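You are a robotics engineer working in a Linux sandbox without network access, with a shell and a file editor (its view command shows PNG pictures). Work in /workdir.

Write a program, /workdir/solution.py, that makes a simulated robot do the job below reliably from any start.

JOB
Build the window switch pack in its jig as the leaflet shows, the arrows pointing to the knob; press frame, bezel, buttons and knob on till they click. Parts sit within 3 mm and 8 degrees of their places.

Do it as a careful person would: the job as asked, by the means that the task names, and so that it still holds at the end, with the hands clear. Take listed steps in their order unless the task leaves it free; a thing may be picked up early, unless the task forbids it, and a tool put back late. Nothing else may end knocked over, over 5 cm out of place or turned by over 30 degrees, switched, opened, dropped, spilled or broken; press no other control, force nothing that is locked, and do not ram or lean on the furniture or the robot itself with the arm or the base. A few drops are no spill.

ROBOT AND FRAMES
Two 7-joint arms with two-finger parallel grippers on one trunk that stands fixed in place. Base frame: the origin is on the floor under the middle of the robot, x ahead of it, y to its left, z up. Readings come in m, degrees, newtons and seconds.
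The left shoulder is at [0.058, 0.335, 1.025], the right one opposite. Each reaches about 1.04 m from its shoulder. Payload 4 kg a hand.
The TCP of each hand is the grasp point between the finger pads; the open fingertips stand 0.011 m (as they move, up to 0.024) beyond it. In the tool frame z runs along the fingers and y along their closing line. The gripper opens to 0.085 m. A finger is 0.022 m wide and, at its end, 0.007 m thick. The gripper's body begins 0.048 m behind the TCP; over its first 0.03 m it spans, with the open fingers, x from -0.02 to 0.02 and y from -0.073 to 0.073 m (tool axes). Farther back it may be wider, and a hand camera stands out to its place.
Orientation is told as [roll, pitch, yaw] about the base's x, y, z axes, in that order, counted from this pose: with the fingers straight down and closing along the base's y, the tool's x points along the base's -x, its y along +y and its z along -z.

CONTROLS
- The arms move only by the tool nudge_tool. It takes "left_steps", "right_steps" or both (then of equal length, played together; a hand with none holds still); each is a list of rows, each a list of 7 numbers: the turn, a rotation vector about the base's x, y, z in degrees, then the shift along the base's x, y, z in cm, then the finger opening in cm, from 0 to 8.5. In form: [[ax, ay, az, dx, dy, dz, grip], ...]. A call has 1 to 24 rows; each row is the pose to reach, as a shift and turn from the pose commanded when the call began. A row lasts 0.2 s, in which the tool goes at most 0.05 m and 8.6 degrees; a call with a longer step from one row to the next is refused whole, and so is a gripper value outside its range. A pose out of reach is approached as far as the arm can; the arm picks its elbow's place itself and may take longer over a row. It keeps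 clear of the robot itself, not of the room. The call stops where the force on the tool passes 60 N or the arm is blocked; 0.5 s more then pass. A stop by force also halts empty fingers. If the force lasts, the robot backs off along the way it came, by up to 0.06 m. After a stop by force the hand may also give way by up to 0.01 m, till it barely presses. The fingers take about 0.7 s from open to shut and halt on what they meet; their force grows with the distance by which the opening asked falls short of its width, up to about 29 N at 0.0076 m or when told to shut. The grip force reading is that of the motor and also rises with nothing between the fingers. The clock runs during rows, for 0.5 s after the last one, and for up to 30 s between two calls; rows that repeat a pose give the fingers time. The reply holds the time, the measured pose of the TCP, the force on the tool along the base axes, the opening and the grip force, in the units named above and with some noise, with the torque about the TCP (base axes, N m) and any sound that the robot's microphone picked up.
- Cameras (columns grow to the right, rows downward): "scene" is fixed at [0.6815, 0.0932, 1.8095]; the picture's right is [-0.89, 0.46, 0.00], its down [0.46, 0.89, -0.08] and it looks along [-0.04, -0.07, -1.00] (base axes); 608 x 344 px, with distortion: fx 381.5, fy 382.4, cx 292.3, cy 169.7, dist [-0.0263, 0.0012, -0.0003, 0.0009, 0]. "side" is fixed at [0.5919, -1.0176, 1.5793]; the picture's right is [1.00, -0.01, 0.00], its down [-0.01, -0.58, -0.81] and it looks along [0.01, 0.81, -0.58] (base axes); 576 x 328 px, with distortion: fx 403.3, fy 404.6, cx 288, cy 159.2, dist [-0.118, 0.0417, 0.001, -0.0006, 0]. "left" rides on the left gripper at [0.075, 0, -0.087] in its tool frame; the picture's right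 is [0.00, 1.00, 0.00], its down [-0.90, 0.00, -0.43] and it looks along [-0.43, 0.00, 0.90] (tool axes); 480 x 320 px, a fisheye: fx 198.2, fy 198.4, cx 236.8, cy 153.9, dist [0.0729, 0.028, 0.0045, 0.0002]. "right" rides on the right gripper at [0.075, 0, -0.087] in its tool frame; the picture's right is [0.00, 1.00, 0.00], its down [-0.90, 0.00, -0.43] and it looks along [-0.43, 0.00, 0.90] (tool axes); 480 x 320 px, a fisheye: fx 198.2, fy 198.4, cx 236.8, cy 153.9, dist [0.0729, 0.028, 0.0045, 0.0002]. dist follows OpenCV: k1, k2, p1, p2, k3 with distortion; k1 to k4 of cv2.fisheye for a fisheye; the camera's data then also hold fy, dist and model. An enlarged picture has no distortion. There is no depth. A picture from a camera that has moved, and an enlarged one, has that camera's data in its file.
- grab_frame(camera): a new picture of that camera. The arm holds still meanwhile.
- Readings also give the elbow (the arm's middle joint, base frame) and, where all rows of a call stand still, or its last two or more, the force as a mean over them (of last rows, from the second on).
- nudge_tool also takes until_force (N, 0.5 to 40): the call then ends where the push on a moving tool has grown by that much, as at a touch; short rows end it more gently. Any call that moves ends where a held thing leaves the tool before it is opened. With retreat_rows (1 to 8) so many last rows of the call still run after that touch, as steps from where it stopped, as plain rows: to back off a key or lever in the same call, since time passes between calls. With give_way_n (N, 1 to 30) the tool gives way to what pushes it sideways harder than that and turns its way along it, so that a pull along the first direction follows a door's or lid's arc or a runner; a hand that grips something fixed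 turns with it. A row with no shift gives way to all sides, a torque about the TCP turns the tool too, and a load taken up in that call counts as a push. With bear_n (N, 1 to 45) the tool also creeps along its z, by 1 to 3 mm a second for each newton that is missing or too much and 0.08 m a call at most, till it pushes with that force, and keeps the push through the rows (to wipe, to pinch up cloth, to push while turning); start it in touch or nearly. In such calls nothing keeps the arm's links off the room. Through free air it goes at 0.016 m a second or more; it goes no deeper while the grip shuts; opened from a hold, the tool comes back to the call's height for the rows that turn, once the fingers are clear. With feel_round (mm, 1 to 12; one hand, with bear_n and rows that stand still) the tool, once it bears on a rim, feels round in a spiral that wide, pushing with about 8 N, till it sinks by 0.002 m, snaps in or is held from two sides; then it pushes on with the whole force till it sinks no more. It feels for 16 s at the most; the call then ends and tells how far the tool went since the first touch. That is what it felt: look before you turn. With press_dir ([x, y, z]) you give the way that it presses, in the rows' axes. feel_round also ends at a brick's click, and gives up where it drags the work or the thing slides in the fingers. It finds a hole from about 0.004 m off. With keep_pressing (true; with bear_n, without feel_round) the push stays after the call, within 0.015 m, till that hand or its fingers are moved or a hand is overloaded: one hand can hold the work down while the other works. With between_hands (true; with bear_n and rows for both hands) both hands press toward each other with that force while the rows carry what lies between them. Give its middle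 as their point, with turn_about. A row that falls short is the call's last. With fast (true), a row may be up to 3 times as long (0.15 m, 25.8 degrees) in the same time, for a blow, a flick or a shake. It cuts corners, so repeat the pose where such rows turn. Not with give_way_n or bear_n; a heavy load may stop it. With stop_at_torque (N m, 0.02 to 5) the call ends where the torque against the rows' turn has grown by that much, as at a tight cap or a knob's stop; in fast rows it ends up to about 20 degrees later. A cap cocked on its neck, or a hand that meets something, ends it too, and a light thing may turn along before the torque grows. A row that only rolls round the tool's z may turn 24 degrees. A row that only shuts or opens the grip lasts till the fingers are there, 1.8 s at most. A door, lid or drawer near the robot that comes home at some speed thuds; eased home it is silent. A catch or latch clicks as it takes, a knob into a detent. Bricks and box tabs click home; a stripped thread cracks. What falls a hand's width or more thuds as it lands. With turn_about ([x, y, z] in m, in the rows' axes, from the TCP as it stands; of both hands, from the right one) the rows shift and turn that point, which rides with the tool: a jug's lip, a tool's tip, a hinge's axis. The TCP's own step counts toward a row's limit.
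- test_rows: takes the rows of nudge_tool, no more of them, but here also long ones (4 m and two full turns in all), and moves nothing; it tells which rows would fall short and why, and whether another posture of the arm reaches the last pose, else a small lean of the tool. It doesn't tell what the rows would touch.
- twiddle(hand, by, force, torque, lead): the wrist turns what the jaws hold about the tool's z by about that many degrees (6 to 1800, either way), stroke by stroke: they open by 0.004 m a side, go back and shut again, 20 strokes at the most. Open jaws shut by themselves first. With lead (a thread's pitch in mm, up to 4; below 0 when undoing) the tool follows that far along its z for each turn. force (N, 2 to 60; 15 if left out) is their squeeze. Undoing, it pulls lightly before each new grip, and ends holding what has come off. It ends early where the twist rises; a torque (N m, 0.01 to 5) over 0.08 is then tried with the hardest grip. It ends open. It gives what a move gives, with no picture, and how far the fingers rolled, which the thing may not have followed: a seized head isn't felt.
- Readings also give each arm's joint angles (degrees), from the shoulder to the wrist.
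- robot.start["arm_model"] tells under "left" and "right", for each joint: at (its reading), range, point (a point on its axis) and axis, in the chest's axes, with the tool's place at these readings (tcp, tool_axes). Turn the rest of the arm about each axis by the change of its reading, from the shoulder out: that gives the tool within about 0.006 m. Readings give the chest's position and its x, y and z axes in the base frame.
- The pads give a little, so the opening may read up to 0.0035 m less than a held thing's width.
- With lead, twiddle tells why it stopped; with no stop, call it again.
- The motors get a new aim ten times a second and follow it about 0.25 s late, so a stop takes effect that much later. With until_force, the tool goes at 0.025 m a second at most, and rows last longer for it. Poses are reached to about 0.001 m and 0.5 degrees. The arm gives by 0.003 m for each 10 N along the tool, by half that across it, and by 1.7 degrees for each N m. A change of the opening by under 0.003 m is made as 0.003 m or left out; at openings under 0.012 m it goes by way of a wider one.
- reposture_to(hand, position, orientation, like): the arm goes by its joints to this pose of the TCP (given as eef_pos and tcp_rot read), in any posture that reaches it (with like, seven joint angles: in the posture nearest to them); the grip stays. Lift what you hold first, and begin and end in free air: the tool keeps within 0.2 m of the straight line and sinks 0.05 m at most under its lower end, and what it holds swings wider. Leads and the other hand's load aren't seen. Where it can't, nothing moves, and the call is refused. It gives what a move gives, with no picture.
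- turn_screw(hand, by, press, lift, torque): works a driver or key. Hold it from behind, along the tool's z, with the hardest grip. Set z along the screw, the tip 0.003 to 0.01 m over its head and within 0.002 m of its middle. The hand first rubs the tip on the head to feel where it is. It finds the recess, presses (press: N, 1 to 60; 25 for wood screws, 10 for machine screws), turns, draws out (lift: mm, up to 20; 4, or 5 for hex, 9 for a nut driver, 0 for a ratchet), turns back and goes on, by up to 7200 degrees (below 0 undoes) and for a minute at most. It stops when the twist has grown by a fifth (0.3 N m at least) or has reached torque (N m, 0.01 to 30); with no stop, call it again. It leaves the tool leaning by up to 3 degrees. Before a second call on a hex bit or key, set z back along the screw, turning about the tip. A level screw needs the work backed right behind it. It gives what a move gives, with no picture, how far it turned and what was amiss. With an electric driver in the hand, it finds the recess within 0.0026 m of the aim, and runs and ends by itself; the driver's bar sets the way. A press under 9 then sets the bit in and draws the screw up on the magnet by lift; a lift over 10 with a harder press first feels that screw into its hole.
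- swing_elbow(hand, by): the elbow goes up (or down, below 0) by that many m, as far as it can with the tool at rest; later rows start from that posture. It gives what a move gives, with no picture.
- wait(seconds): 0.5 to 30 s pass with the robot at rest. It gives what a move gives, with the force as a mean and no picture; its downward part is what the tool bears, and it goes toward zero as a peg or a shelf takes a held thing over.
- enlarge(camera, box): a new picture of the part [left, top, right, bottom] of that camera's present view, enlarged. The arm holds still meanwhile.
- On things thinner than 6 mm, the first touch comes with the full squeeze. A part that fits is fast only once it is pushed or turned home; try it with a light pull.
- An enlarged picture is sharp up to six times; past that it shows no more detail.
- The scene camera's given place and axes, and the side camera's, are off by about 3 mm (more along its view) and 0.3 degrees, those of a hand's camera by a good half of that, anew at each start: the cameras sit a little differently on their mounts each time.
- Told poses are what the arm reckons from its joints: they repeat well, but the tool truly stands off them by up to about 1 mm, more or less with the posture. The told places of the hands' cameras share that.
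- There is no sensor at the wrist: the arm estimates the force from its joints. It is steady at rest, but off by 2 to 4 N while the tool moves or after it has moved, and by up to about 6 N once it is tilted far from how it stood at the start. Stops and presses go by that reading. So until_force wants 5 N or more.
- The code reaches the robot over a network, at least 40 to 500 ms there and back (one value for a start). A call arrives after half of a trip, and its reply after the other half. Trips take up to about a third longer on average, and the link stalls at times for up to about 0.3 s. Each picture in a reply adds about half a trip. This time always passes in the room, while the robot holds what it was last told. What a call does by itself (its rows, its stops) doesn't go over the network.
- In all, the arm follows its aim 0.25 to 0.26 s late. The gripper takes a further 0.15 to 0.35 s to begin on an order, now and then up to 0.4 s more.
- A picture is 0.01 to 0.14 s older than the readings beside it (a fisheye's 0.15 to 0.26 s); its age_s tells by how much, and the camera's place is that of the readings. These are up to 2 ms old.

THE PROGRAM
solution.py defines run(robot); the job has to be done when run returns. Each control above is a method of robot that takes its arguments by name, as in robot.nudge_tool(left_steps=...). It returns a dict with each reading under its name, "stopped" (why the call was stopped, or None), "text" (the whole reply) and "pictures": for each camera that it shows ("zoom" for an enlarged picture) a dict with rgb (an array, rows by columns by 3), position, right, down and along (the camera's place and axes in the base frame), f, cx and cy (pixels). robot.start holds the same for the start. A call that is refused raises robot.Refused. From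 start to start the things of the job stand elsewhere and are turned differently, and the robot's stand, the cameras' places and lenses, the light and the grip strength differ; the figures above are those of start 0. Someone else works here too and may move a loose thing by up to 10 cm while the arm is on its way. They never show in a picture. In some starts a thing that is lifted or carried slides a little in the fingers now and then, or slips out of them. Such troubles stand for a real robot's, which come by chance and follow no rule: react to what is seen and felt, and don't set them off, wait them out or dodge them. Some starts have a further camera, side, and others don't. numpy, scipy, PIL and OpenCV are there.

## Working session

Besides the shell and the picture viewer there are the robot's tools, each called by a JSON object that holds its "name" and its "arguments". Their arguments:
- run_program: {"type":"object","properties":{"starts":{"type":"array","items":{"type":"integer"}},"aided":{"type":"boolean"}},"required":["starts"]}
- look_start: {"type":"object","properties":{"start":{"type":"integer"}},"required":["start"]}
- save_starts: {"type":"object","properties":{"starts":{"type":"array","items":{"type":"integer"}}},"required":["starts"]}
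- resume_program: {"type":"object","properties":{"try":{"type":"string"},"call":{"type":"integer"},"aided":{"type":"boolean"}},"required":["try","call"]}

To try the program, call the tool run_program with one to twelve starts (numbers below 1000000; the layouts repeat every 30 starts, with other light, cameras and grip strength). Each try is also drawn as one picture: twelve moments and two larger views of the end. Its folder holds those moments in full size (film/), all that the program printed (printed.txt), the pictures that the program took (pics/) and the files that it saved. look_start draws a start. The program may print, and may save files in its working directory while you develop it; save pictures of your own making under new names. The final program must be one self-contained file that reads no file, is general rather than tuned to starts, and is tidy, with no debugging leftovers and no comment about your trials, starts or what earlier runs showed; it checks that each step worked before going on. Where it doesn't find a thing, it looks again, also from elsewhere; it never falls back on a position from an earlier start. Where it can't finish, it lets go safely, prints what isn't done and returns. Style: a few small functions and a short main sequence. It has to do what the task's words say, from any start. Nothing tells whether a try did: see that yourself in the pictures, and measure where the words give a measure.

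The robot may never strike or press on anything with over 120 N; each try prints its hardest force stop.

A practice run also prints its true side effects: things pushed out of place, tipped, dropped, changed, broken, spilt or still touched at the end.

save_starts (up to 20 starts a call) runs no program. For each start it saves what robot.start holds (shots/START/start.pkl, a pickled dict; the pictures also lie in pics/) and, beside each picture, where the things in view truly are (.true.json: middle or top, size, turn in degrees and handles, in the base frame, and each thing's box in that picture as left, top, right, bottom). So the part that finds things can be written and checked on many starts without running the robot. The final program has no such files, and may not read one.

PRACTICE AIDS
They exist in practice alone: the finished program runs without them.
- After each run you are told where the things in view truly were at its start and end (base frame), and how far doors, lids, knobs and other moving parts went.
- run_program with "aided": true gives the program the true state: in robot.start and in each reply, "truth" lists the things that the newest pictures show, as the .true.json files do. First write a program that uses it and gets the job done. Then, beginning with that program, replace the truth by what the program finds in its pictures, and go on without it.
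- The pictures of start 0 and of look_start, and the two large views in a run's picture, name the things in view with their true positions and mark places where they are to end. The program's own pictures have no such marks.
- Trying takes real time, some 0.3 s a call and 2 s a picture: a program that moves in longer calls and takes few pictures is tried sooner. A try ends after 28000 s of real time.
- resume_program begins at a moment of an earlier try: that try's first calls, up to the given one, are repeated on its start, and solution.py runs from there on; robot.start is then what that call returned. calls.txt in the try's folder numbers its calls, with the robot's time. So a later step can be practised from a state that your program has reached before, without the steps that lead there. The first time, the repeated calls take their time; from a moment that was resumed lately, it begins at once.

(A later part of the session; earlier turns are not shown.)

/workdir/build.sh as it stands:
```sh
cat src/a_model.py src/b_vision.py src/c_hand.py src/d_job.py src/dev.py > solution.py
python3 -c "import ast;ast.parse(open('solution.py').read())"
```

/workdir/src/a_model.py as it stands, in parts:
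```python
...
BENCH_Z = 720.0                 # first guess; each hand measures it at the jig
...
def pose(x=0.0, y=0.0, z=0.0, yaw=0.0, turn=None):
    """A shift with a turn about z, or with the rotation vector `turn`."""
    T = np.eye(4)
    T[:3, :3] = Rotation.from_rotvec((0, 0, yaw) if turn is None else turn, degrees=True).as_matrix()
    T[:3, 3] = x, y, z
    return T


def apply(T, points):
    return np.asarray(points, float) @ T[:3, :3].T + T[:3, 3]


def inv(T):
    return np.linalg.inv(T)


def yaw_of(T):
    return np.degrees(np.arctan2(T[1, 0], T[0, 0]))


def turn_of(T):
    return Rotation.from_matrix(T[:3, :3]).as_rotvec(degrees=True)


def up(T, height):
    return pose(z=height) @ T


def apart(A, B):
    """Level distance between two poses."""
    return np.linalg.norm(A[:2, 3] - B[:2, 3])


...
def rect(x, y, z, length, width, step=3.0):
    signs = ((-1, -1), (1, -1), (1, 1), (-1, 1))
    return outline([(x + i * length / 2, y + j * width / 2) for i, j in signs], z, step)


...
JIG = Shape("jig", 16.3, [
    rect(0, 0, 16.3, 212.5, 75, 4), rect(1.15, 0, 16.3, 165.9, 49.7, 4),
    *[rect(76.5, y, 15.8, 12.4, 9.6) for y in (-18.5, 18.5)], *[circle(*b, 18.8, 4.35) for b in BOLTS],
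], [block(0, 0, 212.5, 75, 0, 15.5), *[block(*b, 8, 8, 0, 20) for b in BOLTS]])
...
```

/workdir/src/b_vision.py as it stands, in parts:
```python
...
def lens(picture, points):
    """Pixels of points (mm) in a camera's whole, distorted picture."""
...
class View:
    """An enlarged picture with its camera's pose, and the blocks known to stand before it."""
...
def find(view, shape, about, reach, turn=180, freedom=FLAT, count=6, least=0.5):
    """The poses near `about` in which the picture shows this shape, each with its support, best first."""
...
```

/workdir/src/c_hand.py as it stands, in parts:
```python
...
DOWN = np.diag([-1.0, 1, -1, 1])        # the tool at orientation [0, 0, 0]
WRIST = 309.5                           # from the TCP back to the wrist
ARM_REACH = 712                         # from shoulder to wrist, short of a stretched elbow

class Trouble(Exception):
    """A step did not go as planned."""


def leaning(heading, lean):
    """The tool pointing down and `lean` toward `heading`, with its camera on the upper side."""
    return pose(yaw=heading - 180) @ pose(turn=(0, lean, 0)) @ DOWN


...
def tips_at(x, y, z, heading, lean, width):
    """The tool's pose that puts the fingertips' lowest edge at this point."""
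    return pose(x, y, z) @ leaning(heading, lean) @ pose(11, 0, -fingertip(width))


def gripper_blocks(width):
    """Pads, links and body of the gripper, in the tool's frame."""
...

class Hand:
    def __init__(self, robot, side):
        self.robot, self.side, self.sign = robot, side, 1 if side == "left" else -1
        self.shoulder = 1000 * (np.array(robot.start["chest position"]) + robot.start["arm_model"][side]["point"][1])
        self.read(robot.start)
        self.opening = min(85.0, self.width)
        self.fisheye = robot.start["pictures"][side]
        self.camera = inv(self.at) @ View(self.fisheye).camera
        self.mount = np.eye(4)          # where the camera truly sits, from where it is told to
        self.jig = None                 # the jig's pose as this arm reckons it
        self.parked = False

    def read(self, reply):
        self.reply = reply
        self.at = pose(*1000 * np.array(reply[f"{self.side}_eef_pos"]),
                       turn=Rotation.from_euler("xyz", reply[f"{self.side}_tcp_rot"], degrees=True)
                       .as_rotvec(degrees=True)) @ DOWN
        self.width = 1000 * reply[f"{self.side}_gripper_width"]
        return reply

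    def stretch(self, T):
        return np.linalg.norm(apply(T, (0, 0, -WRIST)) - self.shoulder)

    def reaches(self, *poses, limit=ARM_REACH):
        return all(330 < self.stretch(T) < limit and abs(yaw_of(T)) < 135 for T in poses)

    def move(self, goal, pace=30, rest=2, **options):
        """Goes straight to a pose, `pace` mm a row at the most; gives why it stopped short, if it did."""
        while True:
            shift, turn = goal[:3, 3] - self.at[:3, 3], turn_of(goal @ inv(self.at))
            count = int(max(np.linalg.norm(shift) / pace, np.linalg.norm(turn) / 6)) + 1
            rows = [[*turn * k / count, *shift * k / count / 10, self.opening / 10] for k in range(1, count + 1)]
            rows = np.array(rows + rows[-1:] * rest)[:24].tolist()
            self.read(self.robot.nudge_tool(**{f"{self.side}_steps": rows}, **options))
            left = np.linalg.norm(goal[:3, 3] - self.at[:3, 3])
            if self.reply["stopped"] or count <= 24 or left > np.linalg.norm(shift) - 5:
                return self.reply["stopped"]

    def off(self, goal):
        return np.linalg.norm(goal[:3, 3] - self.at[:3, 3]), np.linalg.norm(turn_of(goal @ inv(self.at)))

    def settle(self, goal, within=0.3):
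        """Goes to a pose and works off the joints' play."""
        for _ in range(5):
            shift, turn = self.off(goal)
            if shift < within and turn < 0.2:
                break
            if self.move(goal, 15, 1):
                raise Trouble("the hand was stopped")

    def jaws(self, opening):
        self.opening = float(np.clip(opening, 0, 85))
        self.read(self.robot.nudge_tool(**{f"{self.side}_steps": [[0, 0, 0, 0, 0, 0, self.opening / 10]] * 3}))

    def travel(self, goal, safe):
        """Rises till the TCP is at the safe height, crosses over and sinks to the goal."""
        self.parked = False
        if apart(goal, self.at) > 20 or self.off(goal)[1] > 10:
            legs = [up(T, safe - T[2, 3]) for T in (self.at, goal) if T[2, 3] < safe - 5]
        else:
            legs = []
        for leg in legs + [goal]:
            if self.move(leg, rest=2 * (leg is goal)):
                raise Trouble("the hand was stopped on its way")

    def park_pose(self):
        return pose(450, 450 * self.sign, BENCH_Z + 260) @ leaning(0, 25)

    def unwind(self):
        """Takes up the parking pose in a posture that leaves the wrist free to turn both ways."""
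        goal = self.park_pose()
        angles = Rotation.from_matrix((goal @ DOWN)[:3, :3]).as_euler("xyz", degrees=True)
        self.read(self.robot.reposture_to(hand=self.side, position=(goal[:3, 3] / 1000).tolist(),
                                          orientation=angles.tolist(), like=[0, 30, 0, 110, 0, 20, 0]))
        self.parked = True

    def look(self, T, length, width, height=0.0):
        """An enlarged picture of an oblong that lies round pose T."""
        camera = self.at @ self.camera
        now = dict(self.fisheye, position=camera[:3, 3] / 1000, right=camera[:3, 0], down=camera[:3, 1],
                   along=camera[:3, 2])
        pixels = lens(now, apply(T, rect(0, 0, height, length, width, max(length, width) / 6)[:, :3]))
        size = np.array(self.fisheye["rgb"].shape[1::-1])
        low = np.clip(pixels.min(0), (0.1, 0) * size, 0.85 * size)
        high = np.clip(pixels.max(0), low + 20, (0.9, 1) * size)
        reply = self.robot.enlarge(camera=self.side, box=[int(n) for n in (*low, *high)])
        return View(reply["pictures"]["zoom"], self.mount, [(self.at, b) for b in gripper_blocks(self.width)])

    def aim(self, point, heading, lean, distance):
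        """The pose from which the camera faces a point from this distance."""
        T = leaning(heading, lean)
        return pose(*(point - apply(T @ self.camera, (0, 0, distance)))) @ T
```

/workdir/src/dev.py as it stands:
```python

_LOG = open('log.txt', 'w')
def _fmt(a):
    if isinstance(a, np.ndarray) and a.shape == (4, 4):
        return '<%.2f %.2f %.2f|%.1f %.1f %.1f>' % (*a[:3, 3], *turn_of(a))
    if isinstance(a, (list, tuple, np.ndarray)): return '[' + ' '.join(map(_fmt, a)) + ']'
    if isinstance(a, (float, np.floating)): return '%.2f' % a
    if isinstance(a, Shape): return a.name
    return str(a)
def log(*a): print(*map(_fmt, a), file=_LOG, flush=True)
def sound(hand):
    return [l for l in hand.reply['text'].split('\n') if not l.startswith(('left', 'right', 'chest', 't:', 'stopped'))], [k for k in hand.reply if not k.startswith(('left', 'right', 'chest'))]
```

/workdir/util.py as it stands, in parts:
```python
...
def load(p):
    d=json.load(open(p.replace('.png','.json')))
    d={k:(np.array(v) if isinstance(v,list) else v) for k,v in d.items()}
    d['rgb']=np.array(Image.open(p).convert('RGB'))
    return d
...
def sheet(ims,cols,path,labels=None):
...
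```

```bash
cd /workdir && tail -n +15 runs/011_start0/log.txt | grep -v -E '^(left_|chest|right_joint|right_elbow|right_tcp|right_ft_torque)' | cut -c1-400
```

```text
cal 0 10 <713.71 37.58 722.70|-0.0 0.1 -90.0>
cal 35 45 <714.24 35.57 721.96|-0.0 0.1 -90.0>
mount [-2.46 -1.06 2.04 0.25 -0.01 0.17 -2.44 1.97 -1.98 -0.17] <715.16 40.09 720.13|-0.0 -0.0 -90.2> [0.92 0.92 0.84 0.92 0.94]
    <-0.07 0.05 -0.06|0.0 -0.0 -0.0>
    <-0.20 -0.00 -0.39|-0.0 0.0 0.1>
    <0.46 0.05 -0.09|0.0 0.0 -0.0>
    <0.02 -0.00 0.07|-0.0 0.0 0.0>
    <0.04 0.01 -0.08|0.0 0.0 -0.1>
shell found [[<-0.58 -1.14 0.00|-0.0 -0.0 -0.0> 0.93]]
down None [0.71 0.44] 602.91
grip 9.90 28.40 [-0.50 -0.60 1.80]
in hand [[<0.76 -0.03 -0.21|-0.0 0.2 0.0> 0.94]] 9.90 571.42
hover <-0.42 0.34 8.26|0.4 -0.1 -0.1>
put <0.34 0.12 -0.10|-0.0 0.2 -0.1> [1.00 -0.50 2.80] stopped in row 9 (left hand): the force on the tool changed by as much [[] [stopped text t stopped in row 9 (left hand) pictures]]
rests [[<-0.12 -0.17 -0.10|-0.7 0.2 -0.1> 0.90]]
circuit board found [[<-0.47 -0.73 -0.00|0.0 -0.0 0.0> 0.99]]
down None [0.70 0.48] 701.12
grip 42.90 27.90 [-1.70 1.70 -0.60]
in hand [[<-0.01 -0.52 -0.17|-0.7 -0.2 0.0> 0.94]] 42.90 681.12
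hover <-0.32 -0.02 14.63|0.3 0.1 -0.1>
put <0.18 0.27 2.93|-0.5 -0.2 -0.2> [-4.50 2.00 1.30] stopped in row 11 (left hand): the force on the tool changed by as muc [[] [stopped text t stopped in row 11 (left hand) pictures]]
rests [[<1.79 0.62 16.44|-0.0 -0.3 -0.1> 0.94]]
keypad found [[<-0.12 -0.79 -0.00|-0.0 -0.0 0.1> 1.00]]
down None [0.25 0.05] 623.86
grip 34.80 1.60 [-2.30 0.90 0.70]
in hand [[<0.02 -0.80 -0.05|-2.9 -1.0 -0.6> 0.62]] 34.80 673.67
hover <0.45 0.16 13.07|-0.1 -0.0 -0.2>
put <0.02 -0.08 4.59|0.2 -0.2 0.2> [-1.50 -0.40 1.20] stopped in row 8 (left hand): the force on the tool changed by as much [[] [stopped text t stopped in row 8 (left hand) pictures]]
rests [[<-20.14 0.09 17.94|-0.1 -0.2 0.1> 0.98]]
guide frame found [[<-1.28 0.66 0.05|-0.0 0.0 0.3> 0.96]]
down None [0.86 0.15] 577.34
grip 50.70 28.70 [1.10 -2.40 -0.80]
in hand [[<-0.34 0.65 1.46|0.1 -0.8 -0.1> 0.94]] 50.70 690.47
hover <0.32 -0.41 21.99|0.1 -0.1 -0.1>
put <-1.68 0.09 2.97|0.1 -0.3 0.0> [1.50 -2.00 1.60] stopped in row 15 (right hand): the force on the tool changed by as mu [[] [stopped text t stopped in row 15 (right hand) pictures]]
press <-1.78 0.09 12.40|0.1 -0.1 0.0> [0.40 -1.60 0.20] t: 219.8
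right_eef_pos: [0.7146, 0.0386, 0.7704]
right_ft_force: [0.4, -1.6, 0.2]
right_gripper_width: 0.0507
right_grasp_force: 27.9
right joints allow a turn about the tool's z of: [270.0, -100.0]
stopped in row 14 (right hand): the force on the tool changed by as much as was asked; the commanded pose now lies on the row's line, as far along as the tool got
press <-2.14 0.79 12.13|0.1 0.2 0.0> [-4.60 -4.70 15.90] t: 223.6
right_eef_pos: [0.7153, 0.0388, 0.7701]
right_ft_force: [-4.6, -4.7, 15.9]
right_gripper_width: 0.0507
right_grasp_force: 28.0
right joints allow a turn about the tool's z of: [270.0, -100.0]
press <-2.71 0.59 10.75|0.2 1.1 -0.1> [-12.90 -9.50 30.80] t: 227.3
right_eef_pos: [0.715, 0.0389, 0.7686]
right_ft_force: [-12.9, -9.5, 30.8]
right_gripper_width: 0.0507
right_grasp_force: 28.4
right joints allow a turn about the tool's z of: [270.0, -100.0]
heard: snap
press <-4.52 0.59 1.07|0.1 1.3 0.0> [-15.40 -8.70 37.30] t: 231.1
right_eef_pos: [0.7151, 0.0406, 0.7589]
right_ft_force: [-15.4, -8.7, 37.3]
right_gripper_width: 0.0507
right_grasp_force: 28.4
right joints allow a turn about the tool's z of: [270.0, -100.0]
rests [[<-5.32 -0.69 4.24|-0.5 4.9 -0.8> 0.60]]
top 10 <1.34 0.52 -5.80|0.2 0.0 -0.2> 727.83 t: 246.2
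right_eef_pos: [0.7156, 0.0488, 0.7942]
right_ft_force: [-2.3, -3.2, 2.2]
right_gripper_width: 0.0
right_grasp_force: 23.0
right joints allow a turn about the tool's z of: [240.0, -110.0]
stopped in row 16 (right hand): the force on the tool changed by as much as was asked; the commanded pose now lies on the row's line, as far along as the tool got
top 20 <1.75 0.12 -5.38|-0.3 0.0 -0.1> 725.08 t: 251.9
right_eef_pos: [0.7152, 0.0493, 0.7939]
right_ft_force: [-1.5, -2.2, 4.2]
right_gripper_width: 0.0
right_grasp_force: 18.6
right joints allow a turn about the tool's z of: [250.0, -110.0]
stopped in row 20 (right hand): the force on the tool changed by as much as was asked; the commanded pose now lies on the row's line, as far along as the tool got
top 30 <1.22 1.62 -5.73|-0.2 0.8 -0.4> 724.77 t: 258.2
right_eef_pos: [0.7167, 0.0487, 0.7941]
right_ft_force: [-2.6, -2.4, 3.1]
right_gripper_width: 0.0
right_grasp_force: 19.1
right joints allow a turn about the tool's z of: [250.0, -110.0]
stopped in row 23 (right hand): the force on the tool changed by as much as was asked; the commanded pose now lies on the row's line, as far along as the tool got
top 38 <1.31 1.42 -3.74|-0.9 0.7 -0.4> 721.45 t: 264.5
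right_eef_pos: [0.7165, 0.0493, 0.7922]
right_ft_force: [-11.6, -9.9, 29.8]
right_gripper_width: 0.0
right_grasp_force: 18.5
right joints allow a turn about the tool's z of: [250.0, -110.0]
rests [[<-1.98 -0.31 11.02|0.1 -0.4 0.1> 0.91]]
```

```bash
cd /workdir && head -14 runs/011_start0/log.txt; python3 -c "
from util import *
for n in ('017','046'):
  for r in ('010','011'):
    c=load('runs/%s_start0/pics/%s_zoom.png'%(r,n)); print(n,r,np.round(c['position']*1000,2),np.round(c['along'],4),np.round(c['right'],4),c['f'],c['cx'],c['cy'])
ims=[load('runs/%s_start0/pics/%s_zoom.png'%(r,n))['rgb'] for r in ('010','011') for n in ('017','019','046')]
sheet(ims,3,'my/d.png')
"
```

```text
cal 0 25 <715.92 39.29 721.27|-0.0 0.0 -90.0>
cal -75 30 <714.42 40.80 721.11|-0.0 0.0 -89.9>
cal -35 50 <713.60 40.15 720.90|-0.0 -0.0 -90.0>
cal 0 15 <716.18 39.76 720.63|-0.0 -0.0 -90.0>
cal 35 45 <715.26 38.67 721.55|-0.0 0.0 -90.0>
mount [1.33 -2.47 3.31 -0.78 -0.10 -0.10 0.63 -0.85 -3.34 0.06] <715.07 38.66 717.93|-0.0 0.0 -89.9> [0.92 0.75 0.61 0.90 0.80]
    <0.19 0.12 -0.03|-0.0 0.0 0.0>
    <-1.00 0.12 -0.28|-0.0 -0.0 0.1>
    <-0.03 -0.45 -0.05|-0.0 0.0 0.2>
    <-0.23 -0.14 -0.27|-0.0 0.0 0.0>
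    <0.70 0.16 -0.31|-0.0 0.0 -0.1>
cal 0 25 <713.19 37.65 722.11|-0.0 -0.0 -90.0>
cal -75 30 <712.17 41.92 721.54|-0.0 0.0 -90.0>
cal -35 50 <711.60 39.16 720.90|0.1 0.0 -90.1>
017 010 [714.5  37.2 964.6] [-0.0072  0.0059 -1.    ] [-0.0054 -1.     -0.0058] 433.0 239.3 240.8
017 011 [714.8  37.4 964.5] [-0.0127  0.0039 -0.9999] [-0.004  -1.     -0.0039] 435.3 240.6 243.3
046 010 [651.   -6.4 954.9] [ 0.2737  0.1889 -0.9431] [ 0.5735 -0.8192  0.0025] 432.6 226.7 211.6
046 011 [649.7  -6.3 955. ] [ 0.2751  0.1932 -0.9419] [ 5.754e-01 -8.179e-01  2.000e-04] 435.6 225.2 212.8
```

View /workdir/my/d.png

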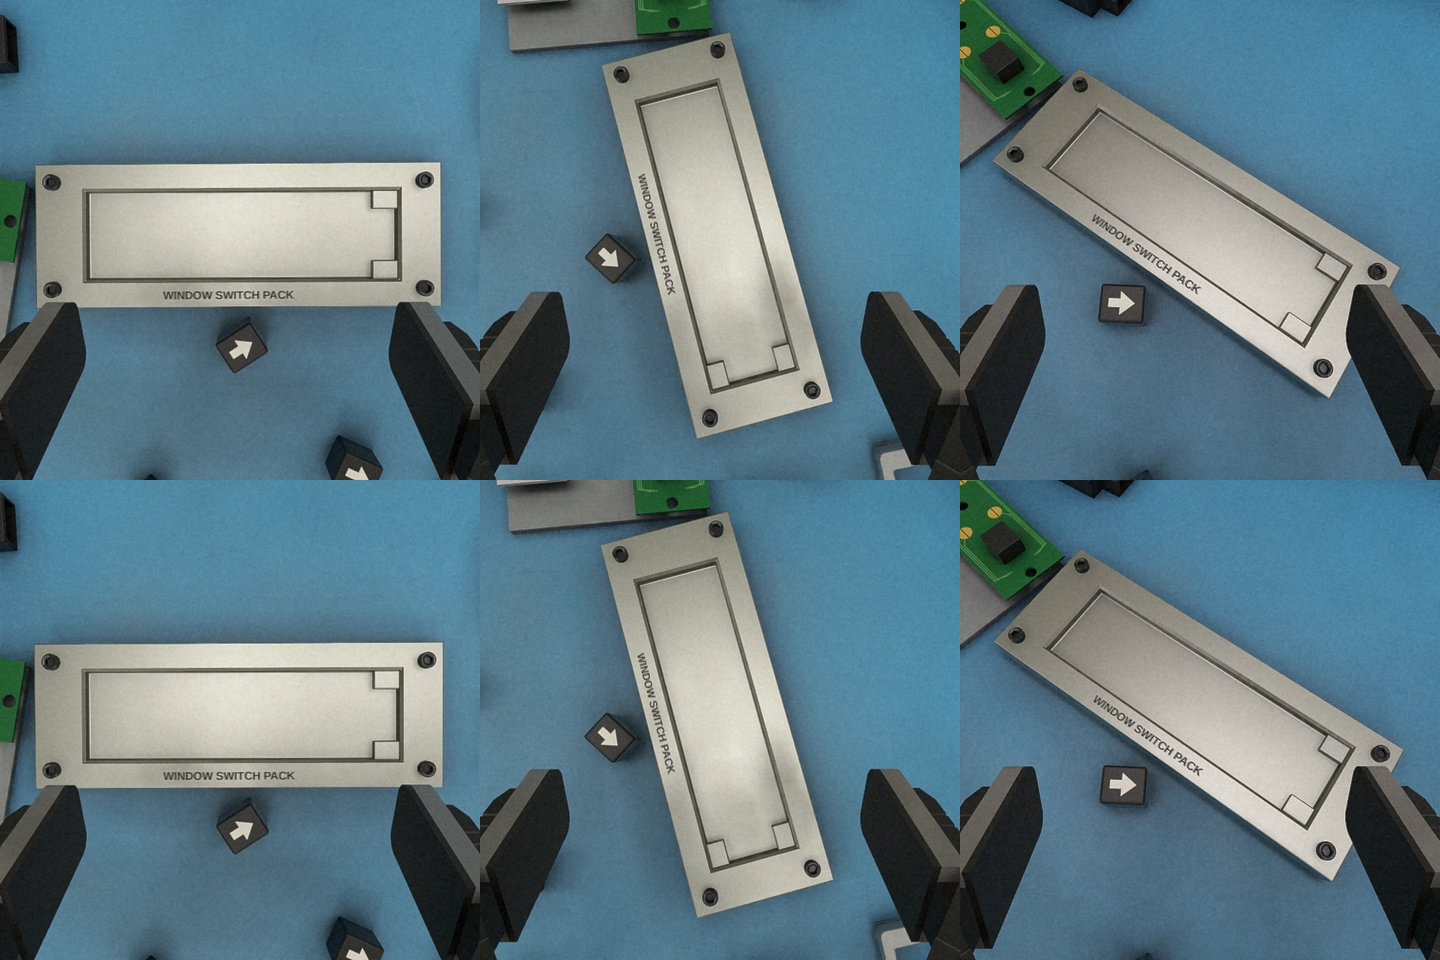

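```bash
cd /workdir && cp src/d_job.py src/d_explore.py && cat > src/d_job.py <<'E'

def run(robot):
    L, R = Hand(robot, "left"), Hand(robot, "right")
    L.unwind(); R.unwind()
    jig = pose(715, 40, 720, -90)
    h = R
    goal = h.aim(apply(jig, (0, 0, 16)), 0, 25, 200)
    for d in ((0, 0, 60), (60, 0, 0), (-60, 0, 0), (0, 60, 0), (0, -60, 0), (0, 0, -20), (0, 0, 60)):
        h.travel(pose(*d) @ goal, 840)
        h.move(goal, rest=0)
        out = []
        for w in (0, 0.5, 2):
            if w: h.read(robot.wait(seconds=w))
            v = h.look(jig, 250, 110, 16)
            T, s = find(v, JIG, jig, 25, 6, (3, 3, 3, .1, .1, 3), 2)[0]
            out += [T[:3, 3], yaw_of(T), (inv(goal) @ v.told @ inv(h.camera))[:3, 3]]
        log(d, out)
    # staged descents
    for x, y in ((700, 60), (730, 20), (560, -100), (690, -200)):
        G = tips_at(x, y, 800, 0, 25, 20)
        h.travel(up(G, 30), 880)
        out = [h.at[:3, 3] - up(G, 30)[:3, 3]]
        for z in (22, 14, 8, 2, -10):
            h.move(up(G, z), 4, 0)
            out += [h.at[:3, 3] - up(G, z)[:3, 3], turn_of(h.at @ inv(G))]
        log('glide', out)
E
sh build.sh
```

```text
(no output)
```

{"name": "run_program", "arguments": {"starts": [0]}}

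```text
start 0: the program ran to its end; ended at 104 s after 91 calls; force stops 0; side effects: none; picture: runs/012_start0/film.png
truly, at the start (base frame, m): black base shell middle [0.816, 0.245, 0.734], turned -87.0 degrees; green circuit board middle [0.735, 0.226, 0.74], turned -100.0 degrees; grey keypad middle [0.656, 0.241, 0.737], turned -100.0 degrees; yellow pusher middle [0.577, 0.352, 0.736], turned -95.0 degrees; yellow pusher middle [0.574, 0.322, 0.736], turned -95.0 degrees; yellow pusher middle [0.572, 0.292, 0.736], turned -95.0 degrees; yellow pusher middle [0.569, 0.262, 0.736], turned -95.0 degrees; yellow pusher middle [0.567, 0.232, 0.736], turned -95.0 degrees; yellow pusher middle [0.565, 0.202, 0.736], turned -95.0 degrees; white guide frame middle [0.69, -0.187, 0.741], turned -109.0 degrees; silver bezel middle [0.792, -0.182, 0.726], turned -94.0 degrees; red lock button middle [0.536, -0.108, 0.73], turned -55.0 degrees; green unlock button middle [0.529, -0.181, 0.73], turned -93.0 degrees; black window button middle [0.657, 0.038, 0.73], turned -57.0 degrees; black window button middle [0.568, 0.092, 0.73], turned -48.0 degrees; black window button middle [0.591, -0.021, 0.73], turned -115.0 degrees
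truly, at the end (base frame, m): black base shell middle [0.816, 0.245, 0.734], turned -87.0 degrees; green circuit board middle [0.735, 0.226, 0.74], turned -100.0 degrees; grey keypad middle [0.656, 0.241, 0.737], turned -100.0 degrees; yellow pusher middle [0.565, 0.202, 0.736], turned -95.0 degrees; white guide frame middle [0.69, -0.187, 0.741], turned -109.0 degrees; silver bezel middle [0.792, -0.182, 0.726], turned -94.0 degrees; red lock button middle [0.536, -0.108, 0.73], turned -55.0 degrees; green unlock button middle [0.529, -0.181, 0.73], turned -93.0 degrees; black window button middle [0.657, 0.038, 0.73], turned -57.0 degrees; black window button middle [0.568, 0.092, 0.73], turned -48.0 degrees; black window button middle [0.591, -0.021, 0.73], turned -115.0 degrees; black window button middle [0.584, -0.092, 0.73], turned -81.0 degrees; round mirror knob middle [0.543, -0.238, 0.728], turned -87.0 degrees; yellow test lead middle [0.741, -0.336, 0.722]; red plug middle [0.601, -0.372, 0.726], turned 0.0 degrees; yellow plug middle [0.858, -0.313, 0.726], turned -90.0 degrees
```

```bash
cd /workdir && cat runs/012_start0/log.txt
```

```text
[0 0 60] [[716.31 40.96 722.36] -89.91 [0.15 0.09 0.20] [715.90 39.65 721.24] -89.97 [0.21 0.39 -0.01] [715.90 39.65 721.17] -89.97 [0.16 0.39 0.08]]
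[60 0 0] [[715.47 39.59 721.36] -89.95 [0.03 0.44 -0.20] [716.06 39.90 721.09] -89.96 [0.08 0.54 0.08] [715.97 39.83 721.09] -89.97 [0.04 0.54 -0.04]]
[-60 0 0] [[715.92 40.77 720.80] -89.86 [-0.93 0.82 0.40] [715.92 39.48 721.07] -90.03 [-0.58 1.05 -0.34] [715.96 39.46 721.12] -90.00 [-0.63 1.06 -0.26]]
[0 60 0] [[716.02 40.29 722.31] -89.95 [-0.63 -0.22 -0.37] [715.69 39.70 721.18] -89.97 [-1.19 -0.09 0.20] [715.72 39.76 721.20] -89.94 [-1.13 -0.10 0.13]]
[0 -60 0] [[715.61 39.04 719.75] -89.95 [-0.22 0.98 0.11] [715.78 39.65 721.29] -89.94 [-0.14 1.02 -0.38] [715.80 39.65 721.28] -89.95 [-0.19 1.04 -0.30]]
[0 0 -20] [[715.41 40.92 720.23] -89.89 [0.16 0.59 -0.14] [715.91 39.85 721.13] -89.94 [0.23 0.57 -0.11] [715.92 39.85 721.10] -89.94 [0.24 0.58 -0.10]]
[0 0 60] [[715.56 40.06 721.68] -89.91 [-1.10 -0.44 0.40] [716.12 39.61 721.35] -89.91 [-1.00 -0.25 0.11] [716.08 39.58 721.25] -89.92 [-1.06 -0.24 0.19]]
glide [[0.26 -0.50 -0.59] [-0.14 0.40 -0.19] [0.00 -0.20 0.20] [-0.24 0.40 0.11] [0.00 -0.20 0.10] [0.46 -0.60 0.51] [0.18 0.20 0.08] [0.36 -0.20 0.01] [-0.27 0.10 -0.33] [-1.04 0.60 -0.89] [0.18 -0.10 0.18]]
glide [[0.06 -0.20 -0.69] [0.56 -0.80 -0.29] [0.36 -0.10 -0.23] [0.06 1.10 0.71] [-0.09 0.10 0.26] [-0.84 -0.10 -0.19] [-0.36 -0.30 -0.27] [0.16 -0.80 0.31] [0.27 -0.20 0.23] [-0.14 1.20 -0.19] [-0.18 0.20 -0.28]]
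glide [[0.06 0.50 -0.09] [0.36 0.00 -0.29] [-0.00 -0.00 -0.20] [-0.44 -0.50 1.01] [0.00 0.00 0.30] [-0.14 0.30 -0.59] [0.00 0.10 -0.20] [0.56 0.70 0.21] [0.09 0.00 0.24] [0.16 -0.70 -0.39] [0.09 -0.00 -0.26]]
glide [[0.06 0.70 0.01] [0.16 -0.20 -0.19] [-0.09 0.10 0.26] [0.56 -0.40 0.31] [-0.00 0.00 -0.30] [-0.24 0.00 0.31] [0.00 -0.00 0.20] [-1.04 0.70 0.01] [0.00 -0.00 0.20] [0.06 -0.60 0.01] [-0.00 0.00 -0.30]]
```

```bash
cd /workdir && cat > src/d_job.py <<'E'

def run(robot):
    L, R = Hand(robot, "left"), Hand(robot, "right")
    L.unwind(); R.unwind()
    h = R
    G = tips_at(700, 60, 800, 0, 25, 20)
    h.opening = 20
    h.travel(up(G, 30), 880)
    h.read(robot.wait(seconds=2))
    base = h.at.copy(); cmd = np.zeros(3)
    def go(d, n, waits=(0.5, 1), **k):
        nonlocal cmd
        d = np.array(d, float)
        h.read(robot.nudge_tool(right_steps=[[0, 0, 0, *(d * (i + 1) / n / 10), 2.0] for i in range(n)], **k))
        cmd = cmd + d
        out = [h.at[:3, 3] - base[:3, 3] - cmd]
        for w in waits:
            h.read(robot.wait(seconds=w)); out.append(h.at[:3, 3] - base[:3, 3] - cmd)
        log(d, n, out, turn_of(h.at @ inv(base)), h.reply['right_ft_force'])
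    for _ in range(5): go((0, 0, -8), 2)
    go((0, 0, 40), 2)
    for _ in range(5): go((0, 0, -8), 8)
    go((0, 0, 40), 2)
    go((0, 0, -30), 10)
    for d in ((.5, 0, 0), (.5, 0, 0), (.5, 0, 0), (-.5, 0, 0), (-.5, 0, 0), (-.5, 0, 0), (0, .5, 0), (0, .5, 0), (0, -.5, 0), (0, -.5, 0)): go(d, 1)
    go((0, 0, -8), 8, until_force=7)
    go((0, 0, 38), 2)
    go((0, 0, -30), 10)
    go((0, 0, -8), 8, until_force=7)
E
sh build.sh
```

```text
(no output)
```

{"name": "run_program", "arguments": {"starts": [0]}}

```text
start 0: the program ran to its end; ended at 127 s after 86 calls; force stops 0; side effects: none; picture: runs/013_start0/film.png
truly, at the start (base frame, m): black base shell middle [0.816, 0.245, 0.734], turned -87.0 degrees; green circuit board middle [0.735, 0.226, 0.74], turned -100.0 degrees; grey keypad middle [0.656, 0.241, 0.737], turned -100.0 degrees; yellow pusher middle [0.577, 0.352, 0.736], turned -95.0 degrees; yellow pusher middle [0.574, 0.322, 0.736], turned -95.0 degrees; yellow pusher middle [0.572, 0.292, 0.736], turned -95.0 degrees; yellow pusher middle [0.569, 0.262, 0.736], turned -95.0 degrees; yellow pusher middle [0.567, 0.232, 0.736], turned -95.0 degrees; yellow pusher middle [0.565, 0.202, 0.736], turned -95.0 degrees; white guide frame middle [0.69, -0.187, 0.741], turned -109.0 degrees; silver bezel middle [0.792, -0.182, 0.726], turned -94.0 degrees; red lock button middle [0.536, -0.108, 0.73], turned -55.0 degrees; green unlock button middle [0.529, -0.181, 0.73], turned -93.0 degrees; black window button middle [0.657, 0.038, 0.73], turned -57.0 degrees; black window button middle [0.568, 0.092, 0.73], turned -48.0 degrees; black window button middle [0.591, -0.021, 0.73], turned -115.0 degrees
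truly, at the end (base frame, m): black base shell middle [0.816, 0.245, 0.734], turned -87.0 degrees; green circuit board middle [0.735, 0.226, 0.74], turned -100.0 degrees; grey keypad middle [0.656, 0.241, 0.737], turned -100.0 degrees; yellow pusher middle [0.577, 0.352, 0.736], turned -95.0 degrees; yellow pusher middle [0.574, 0.322, 0.736], turned -95.0 degrees; yellow pusher middle [0.572, 0.292, 0.736], turned -95.0 degrees; white guide frame middle [0.69, -0.187, 0.741], turned -109.0 degrees; silver bezel middle [0.792, -0.182, 0.726], turned -94.0 degrees; red lock button middle [0.536, -0.108, 0.73], turned -55.0 degrees; green unlock button middle [0.529, -0.181, 0.73], turned -93.0 degrees; black window button middle [0.657, 0.038, 0.73], turned -57.0 degrees; black window button middle [0.568, 0.092, 0.73], turned -48.0 degrees; black window button middle [0.591, -0.021, 0.73], turned -115.0 degrees; black window button middle [0.584, -0.092, 0.73], turned -81.0 degrees; round mirror knob middle [0.543, -0.238, 0.728], turned -87.0 degrees; board rest middle [0.696, 0.234, 0.727], turned -100.0 degrees
```

```bash
cd /workdir && cat runs/013_start0/log.txt
```

```text
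[0.00 0.00 -8.00] 2 [[0.00 0.10 -0.40] [0.10 0.30 0.10] [0.10 0.30 -0.10]] [-0.00 0.00 -0.00] [2.00 -2.40 1.50]
[0.00 0.00 -8.00] 2 [[0.50 -0.40 -0.40] [0.40 -0.30 0.10] [0.40 -0.30 0.00]] [-0.00 0.00 -0.00] [-0.80 -1.20 0.80]
[0.00 0.00 -8.00] 2 [[-0.10 -0.30 -0.60] [-0.30 0.00 -0.20] [-0.30 0.00 -0.30]] [-0.00 0.00 -0.00] [1.00 -1.70 2.10]
[0.00 0.00 -8.00] 2 [[-0.30 0.20 0.20] [-0.30 0.20 0.20] [-0.30 0.20 0.20]] [-0.00 0.00 -0.00] [-2.20 -2.40 0.70]
[0.00 0.00 -8.00] 2 [[-0.20 0.00 -0.20] [-0.10 0.10 0.50] [-0.20 0.10 0.40]] [-0.00 0.00 -0.00] [-1.20 -1.00 0.60]
[0.00 0.00 40.00] 2 [[-0.30 -0.20 0.00] [-0.30 -0.30 -0.50] [-0.30 -0.30 -0.40]] [-0.00 0.00 -0.00] [0.70 -0.60 -1.30]
[0.00 0.00 -8.00] 8 [[-0.20 -0.30 0.00] [-0.10 -0.10 0.50] [-0.10 -0.10 0.40]] [-0.00 0.00 -0.00] [-0.80 -1.00 -0.20]
[0.00 0.00 -8.00] 8 [[0.10 -0.30 0.40] [0.20 -0.20 0.60] [0.20 -0.20 0.50]] [-0.00 0.00 -0.00] [-0.40 -0.20 0.80]
[0.00 0.00 -8.00] 8 [[0.00 -0.30 -0.10] [0.00 -0.20 0.10] [0.00 -0.20 0.10]] [-0.00 0.00 -0.00] [-2.20 -0.20 2.20]
[0.00 0.00 -8.00] 8 [[0.50 -0.10 0.10] [0.60 -0.10 0.40] [0.60 -0.10 0.30]] [-0.00 0.00 -0.00] [-2.00 -1.10 1.10]
[0.00 0.00 -8.00] 8 [[-0.10 0.00 -0.60] [0.00 0.00 -0.50] [0.00 0.00 -0.50]] [-0.00 0.00 -0.00] [0.70 -1.70 0.50]
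[0.00 0.00 40.00] 2 [[0.10 -0.10 0.80] [0.20 -0.30 0.10] [0.20 -0.20 0.20]] [-0.00 0.00 -0.00] [-0.20 0.20 0.00]
[0.00 0.00 -30.00] 10 [[-0.10 0.20 -0.30] [-0.10 0.20 0.00] [-0.10 0.20 -0.10]] [-0.00 0.00 -0.00] [-0.60 -2.60 1.10]
[0.50 0.00 0.00] 1 [[-0.60 0.20 0.00] [-0.60 0.20 0.00] [-0.60 0.20 0.00]] [-0.00 0.00 -0.00] [-0.50 -2.60 1.10]
[0.50 0.00 0.00] 1 [[0.00 -0.50 0.10] [-0.10 -0.40 0.10] [-0.10 -0.40 0.10]] [-0.00 0.00 -0.00] [0.10 -2.00 0.70]
[0.50 0.00 0.00] 1 [[-0.60 -0.40 0.10] [-0.60 -0.40 0.10] [-0.60 -0.40 0.10]] [-0.00 0.00 -0.00] [0.10 -2.00 0.70]
[-0.50 0.00 0.00] 1 [[-0.10 -0.40 0.10] [-0.10 -0.40 0.10] [-0.10 -0.40 0.10]] [-0.00 0.00 -0.00] [0.20 -1.90 0.60]
[-0.50 0.00 0.00] 1 [[0.40 -0.40 0.10] [0.40 -0.40 0.10] [0.40 -0.40 0.10]] [-0.00 0.00 -0.00] [0.10 -2.00 0.80]
[-0.50 0.00 0.00] 1 [[-0.20 0.30 0.10] [-0.20 0.10 0.10] [-0.20 0.10 0.10]] [-0.00 0.00 -0.00] [0.90 -1.20 0.50]
[0.00 0.50 0.00] 1 [[-0.20 -0.40 0.10] [-0.20 -0.40 0.10] [-0.20 -0.40 0.10]] [-0.00 0.00 -0.00] [0.90 -1.30 0.50]
[0.00 0.50 0.00] 1 [[0.40 0.30 0.00] [0.50 0.30 0.00] [0.50 0.30 0.00]] [-0.00 0.00 -0.00] [0.20 -1.90 0.10]
[0.00 -0.50 0.00] 1 [[0.10 -0.20 0.40] [-0.10 0.00 -0.30] [0.00 0.00 -0.10]] [-0.00 0.00 -0.00] [1.00 -1.60 1.30]
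[0.00 -0.50 0.00] 1 [[-0.10 0.50 -0.20] [-0.10 0.50 -0.20] [-0.10 0.50 -0.20]] [-0.00 0.00 -0.00] [0.90 -1.50 1.30]
[0.00 0.00 -8.00] 8 [[-0.20 -0.20 0.00] [-0.10 0.00 0.40] [-0.10 -0.10 0.30]] [-0.00 0.00 -0.00] [-0.10 -1.70 1.40]
[0.00 0.00 38.00] 2 [[0.10 -0.90 0.20] [0.10 -0.70 0.00] [0.10 -0.70 0.00]] [-0.00 0.00 -0.00] [0.70 -0.30 -1.20]
[0.00 0.00 -30.00] 10 [[-0.10 -0.20 -0.40] [0.00 -0.20 0.10] [-0.10 -0.20 0.00]] [-0.00 0.00 -0.00] [-0.90 0.10 1.00]
[0.00 0.00 -8.00] 8 [[-0.30 -0.60 0.30] [-0.30 -0.40 0.50] [-0.30 -0.40 0.50]] [-0.00 0.00 -0.00] [-0.90 -0.20 -1.00]
```

```bash
cd /workdir
python3 - <<'E'
s=open('/workdir/src/c_hand.py').read()
a=s.index("class Hand:")
s=s[:a]+'''class Hand:
    def __init__(self, robot, side):
        self.robot, self.side, self.sign = robot, side, 1 if side == "left" else -1
        self.shoulder = 1000 * (np.array(robot.start["chest position"]) + robot.start["arm_model"][side]["point"][1])
        self.read(robot.start)
        self.told = self.at             # the pose last commanded, from which the rows count
        self.opening = min(85.0, self.width)
        self.fisheye = robot.start["pictures"][side]
        self.camera = inv(self.at) @ View(self.fisheye).camera
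        self.mount = np.eye(4)          # where the camera truly sits, from where it is said to
        self.home = pose(450, 450 * self.sign, BENCH_Z + 260) @ leaning(0, 25)

    def read(self, reply):
        self.reply = reply
        self.at = pose(*1000 * np.array(reply[f"{self.side}_eef_pos"]),
                       turn=Rotation.from_euler("xyz", reply[f"{self.side}_tcp_rot"], degrees=True)
                       .as_rotvec(degrees=True)) @ DOWN
        self.width = 1000 * reply[f"{self.side}_gripper_width"]

    def stretch(self, T):
        return np.linalg.norm(apply(T, (0, 0, -WRIST)) - self.shoulder)

    def reaches(self, *poses):
        return all(330 < self.stretch(T) < ARM_REACH and abs(yaw_of(T @ DOWN)) < 135 for T in poses)

    def play(self, rows, **options):
        rows = [[*map(float, row), self.opening / 10] for row in rows]
        self.read(self.robot.nudge_tool(**{f"{self.side}_steps": rows}, **options))

    def move(self, goal, pace=30, **options):
        """Goes straight to a pose, `pace` mm a row at the most; gives why it stopped short, if it did."""
        shift, turn = goal[:3, 3] - self.told[:3, 3], turn_of(goal @ inv(self.told))
        count = int(max(np.linalg.norm(shift) / pace, np.linalg.norm(turn) / 6)) + 1
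        if count > 24:
            return self.move(between(self.told, goal, 0.5), pace, **options) or self.move(goal, pace, **options)
        self.play([np.r_[turn, shift / 10] * k / count for k in range(1, count + 1)], **options)
        log('   move', self.side, goal[:3, 3], self.at[:3, 3] - goal[:3, 3], options, self.reply['stopped'], level=2)
        if self.reply["stopped"]:
            self.told = self.at
        else:
            self.told = goal if options else between(goal, self.at, 0.25)
        return self.reply["stopped"]

    def go(self, goal, pace=30):
        if self.move(goal, pace):
            raise Trouble(f"the {self.side} hand was stopped on its way")

    def jaws(self, opening):
        self.opening = float(np.clip(opening, 0, 85))
        self.play(np.zeros((3, 6)))

    def travel(self, goal):
        """Rises to a safe height, crosses over and sinks to the goal."""
        if apart(goal, self.at) > 45 or np.linalg.norm(turn_of(goal @ inv(self.at))) > 20:
            for T in (self.told, goal):
                if T[2, 3] < SAFE_Z - 5:
                    self.go(up(T, SAFE_Z - T[2, 3]))
        self.go(goal)

    def park(self):
        if apart(self.at, self.home) > 10:
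            self.travel(self.home)

    def unwind(self):
        """Goes home in a posture that leaves the wrist free to turn both ways."""
        angles = Rotation.from_matrix((self.home @ DOWN)[:3, :3]).as_euler("xyz", degrees=True)
        self.read(self.robot.reposture_to(hand=self.side, position=(self.home[:3, 3] / 1000).tolist(),
                                          orientation=angles.tolist(), like=[0, 30, 0, 110, 0, 20, 0]))
        self.told = self.at

    def look(self, T, length, width, height=0.0):
        """An enlarged picture of an oblong that lies round pose T, once the arm has come to rest."""
        self.read(self.robot.wait(seconds=0.8))
        camera = self.at @ self.camera
        now = dict(self.fisheye, position=camera[:3, 3] / 1000, right=camera[:3, 0], down=camera[:3, 1],
                   along=camera[:3, 2])
        pixels = lens(now, apply(T, rect(0, 0, height, length, width, max(length, width) / 6)[:, :3]))
        size = np.array(self.fisheye["rgb"].shape[1::-1])
        low = np.clip(pixels.min(0), (0.1, 0) * size, 0.85 * size)
        high = np.clip(pixels.max(0), low + 20, (0.9, 1) * size)
        reply = self.robot.enlarge(camera=self.side, box=[int(n) for n in (*low, *high)])
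        view = View(reply["pictures"]["zoom"], self.mount, [(self.at, b) for b in gripper_blocks(self.width)])
        keep(view)
        return view

    def facing(self, point, heading, lean, distance):
        """The pose from which the camera faces a point from this distance."""
        T = leaning(heading, lean)
        return pose(*(point - apply(T @ self.camera, (0, 0, distance)))) @ T
'''
s=s.replace('''

class Trouble''','''SAFE_Z = BENCH_Z + 125                  # height of the TCP on its way across the bench


class Trouble''',1)
open('/workdir/src/c_hand.py','w').write(s)
s=open('/workdir/src/a_model.py').read()
s=s.replace('''def apart(A, B):''','''def between(A, B, share):
    T = pose(turn=share * turn_of(B @ inv(A))) @ A
    T[:3, 3] = A[:3, 3] + share * (B[:3, 3] - A[:3, 3])
    return T


def apart(A, B):''')
open('/workdir/src/a_model.py','w').write(s)
E
python3 -c "
exec(open('/workdir/src/a_model.py').read()+open('/workdir/src/b_vision.py').read()+open('/workdir/src/c_hand.py').read())
for h in (0,90,-90,150): print(h, yaw_of(leaning(h,25)), yaw_of(leaning(h,25)@DOWN), leaning(h,25)[:3,2], leaning(h,25)[:3,0])
"
```

```text
0 7.016709298534876e-15 -180.0 [ 4.22618262e-01  5.17558102e-17 -9.06307787e-01] [9.06307787e-01 1.10990693e-16 4.22618262e-01]
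90 90.00000000000001 -89.99999999999999 [-9.38401050e-17  4.22618262e-01 -9.06307787e-01] [-2.01240755e-16  9.06307787e-01  4.22618262e-01]
-90 -89.99999999999999 90.00000000000001 [ 9.38401050e-17 -4.22618262e-01 -9.06307787e-01] [ 2.01240755e-16 -9.06307787e-01  4.22618262e-01]
150 150.0 -29.999999999999996 [-0.36599815  0.21130913 -0.90630779] [-0.78488557  0.45315389  0.42261826]
```

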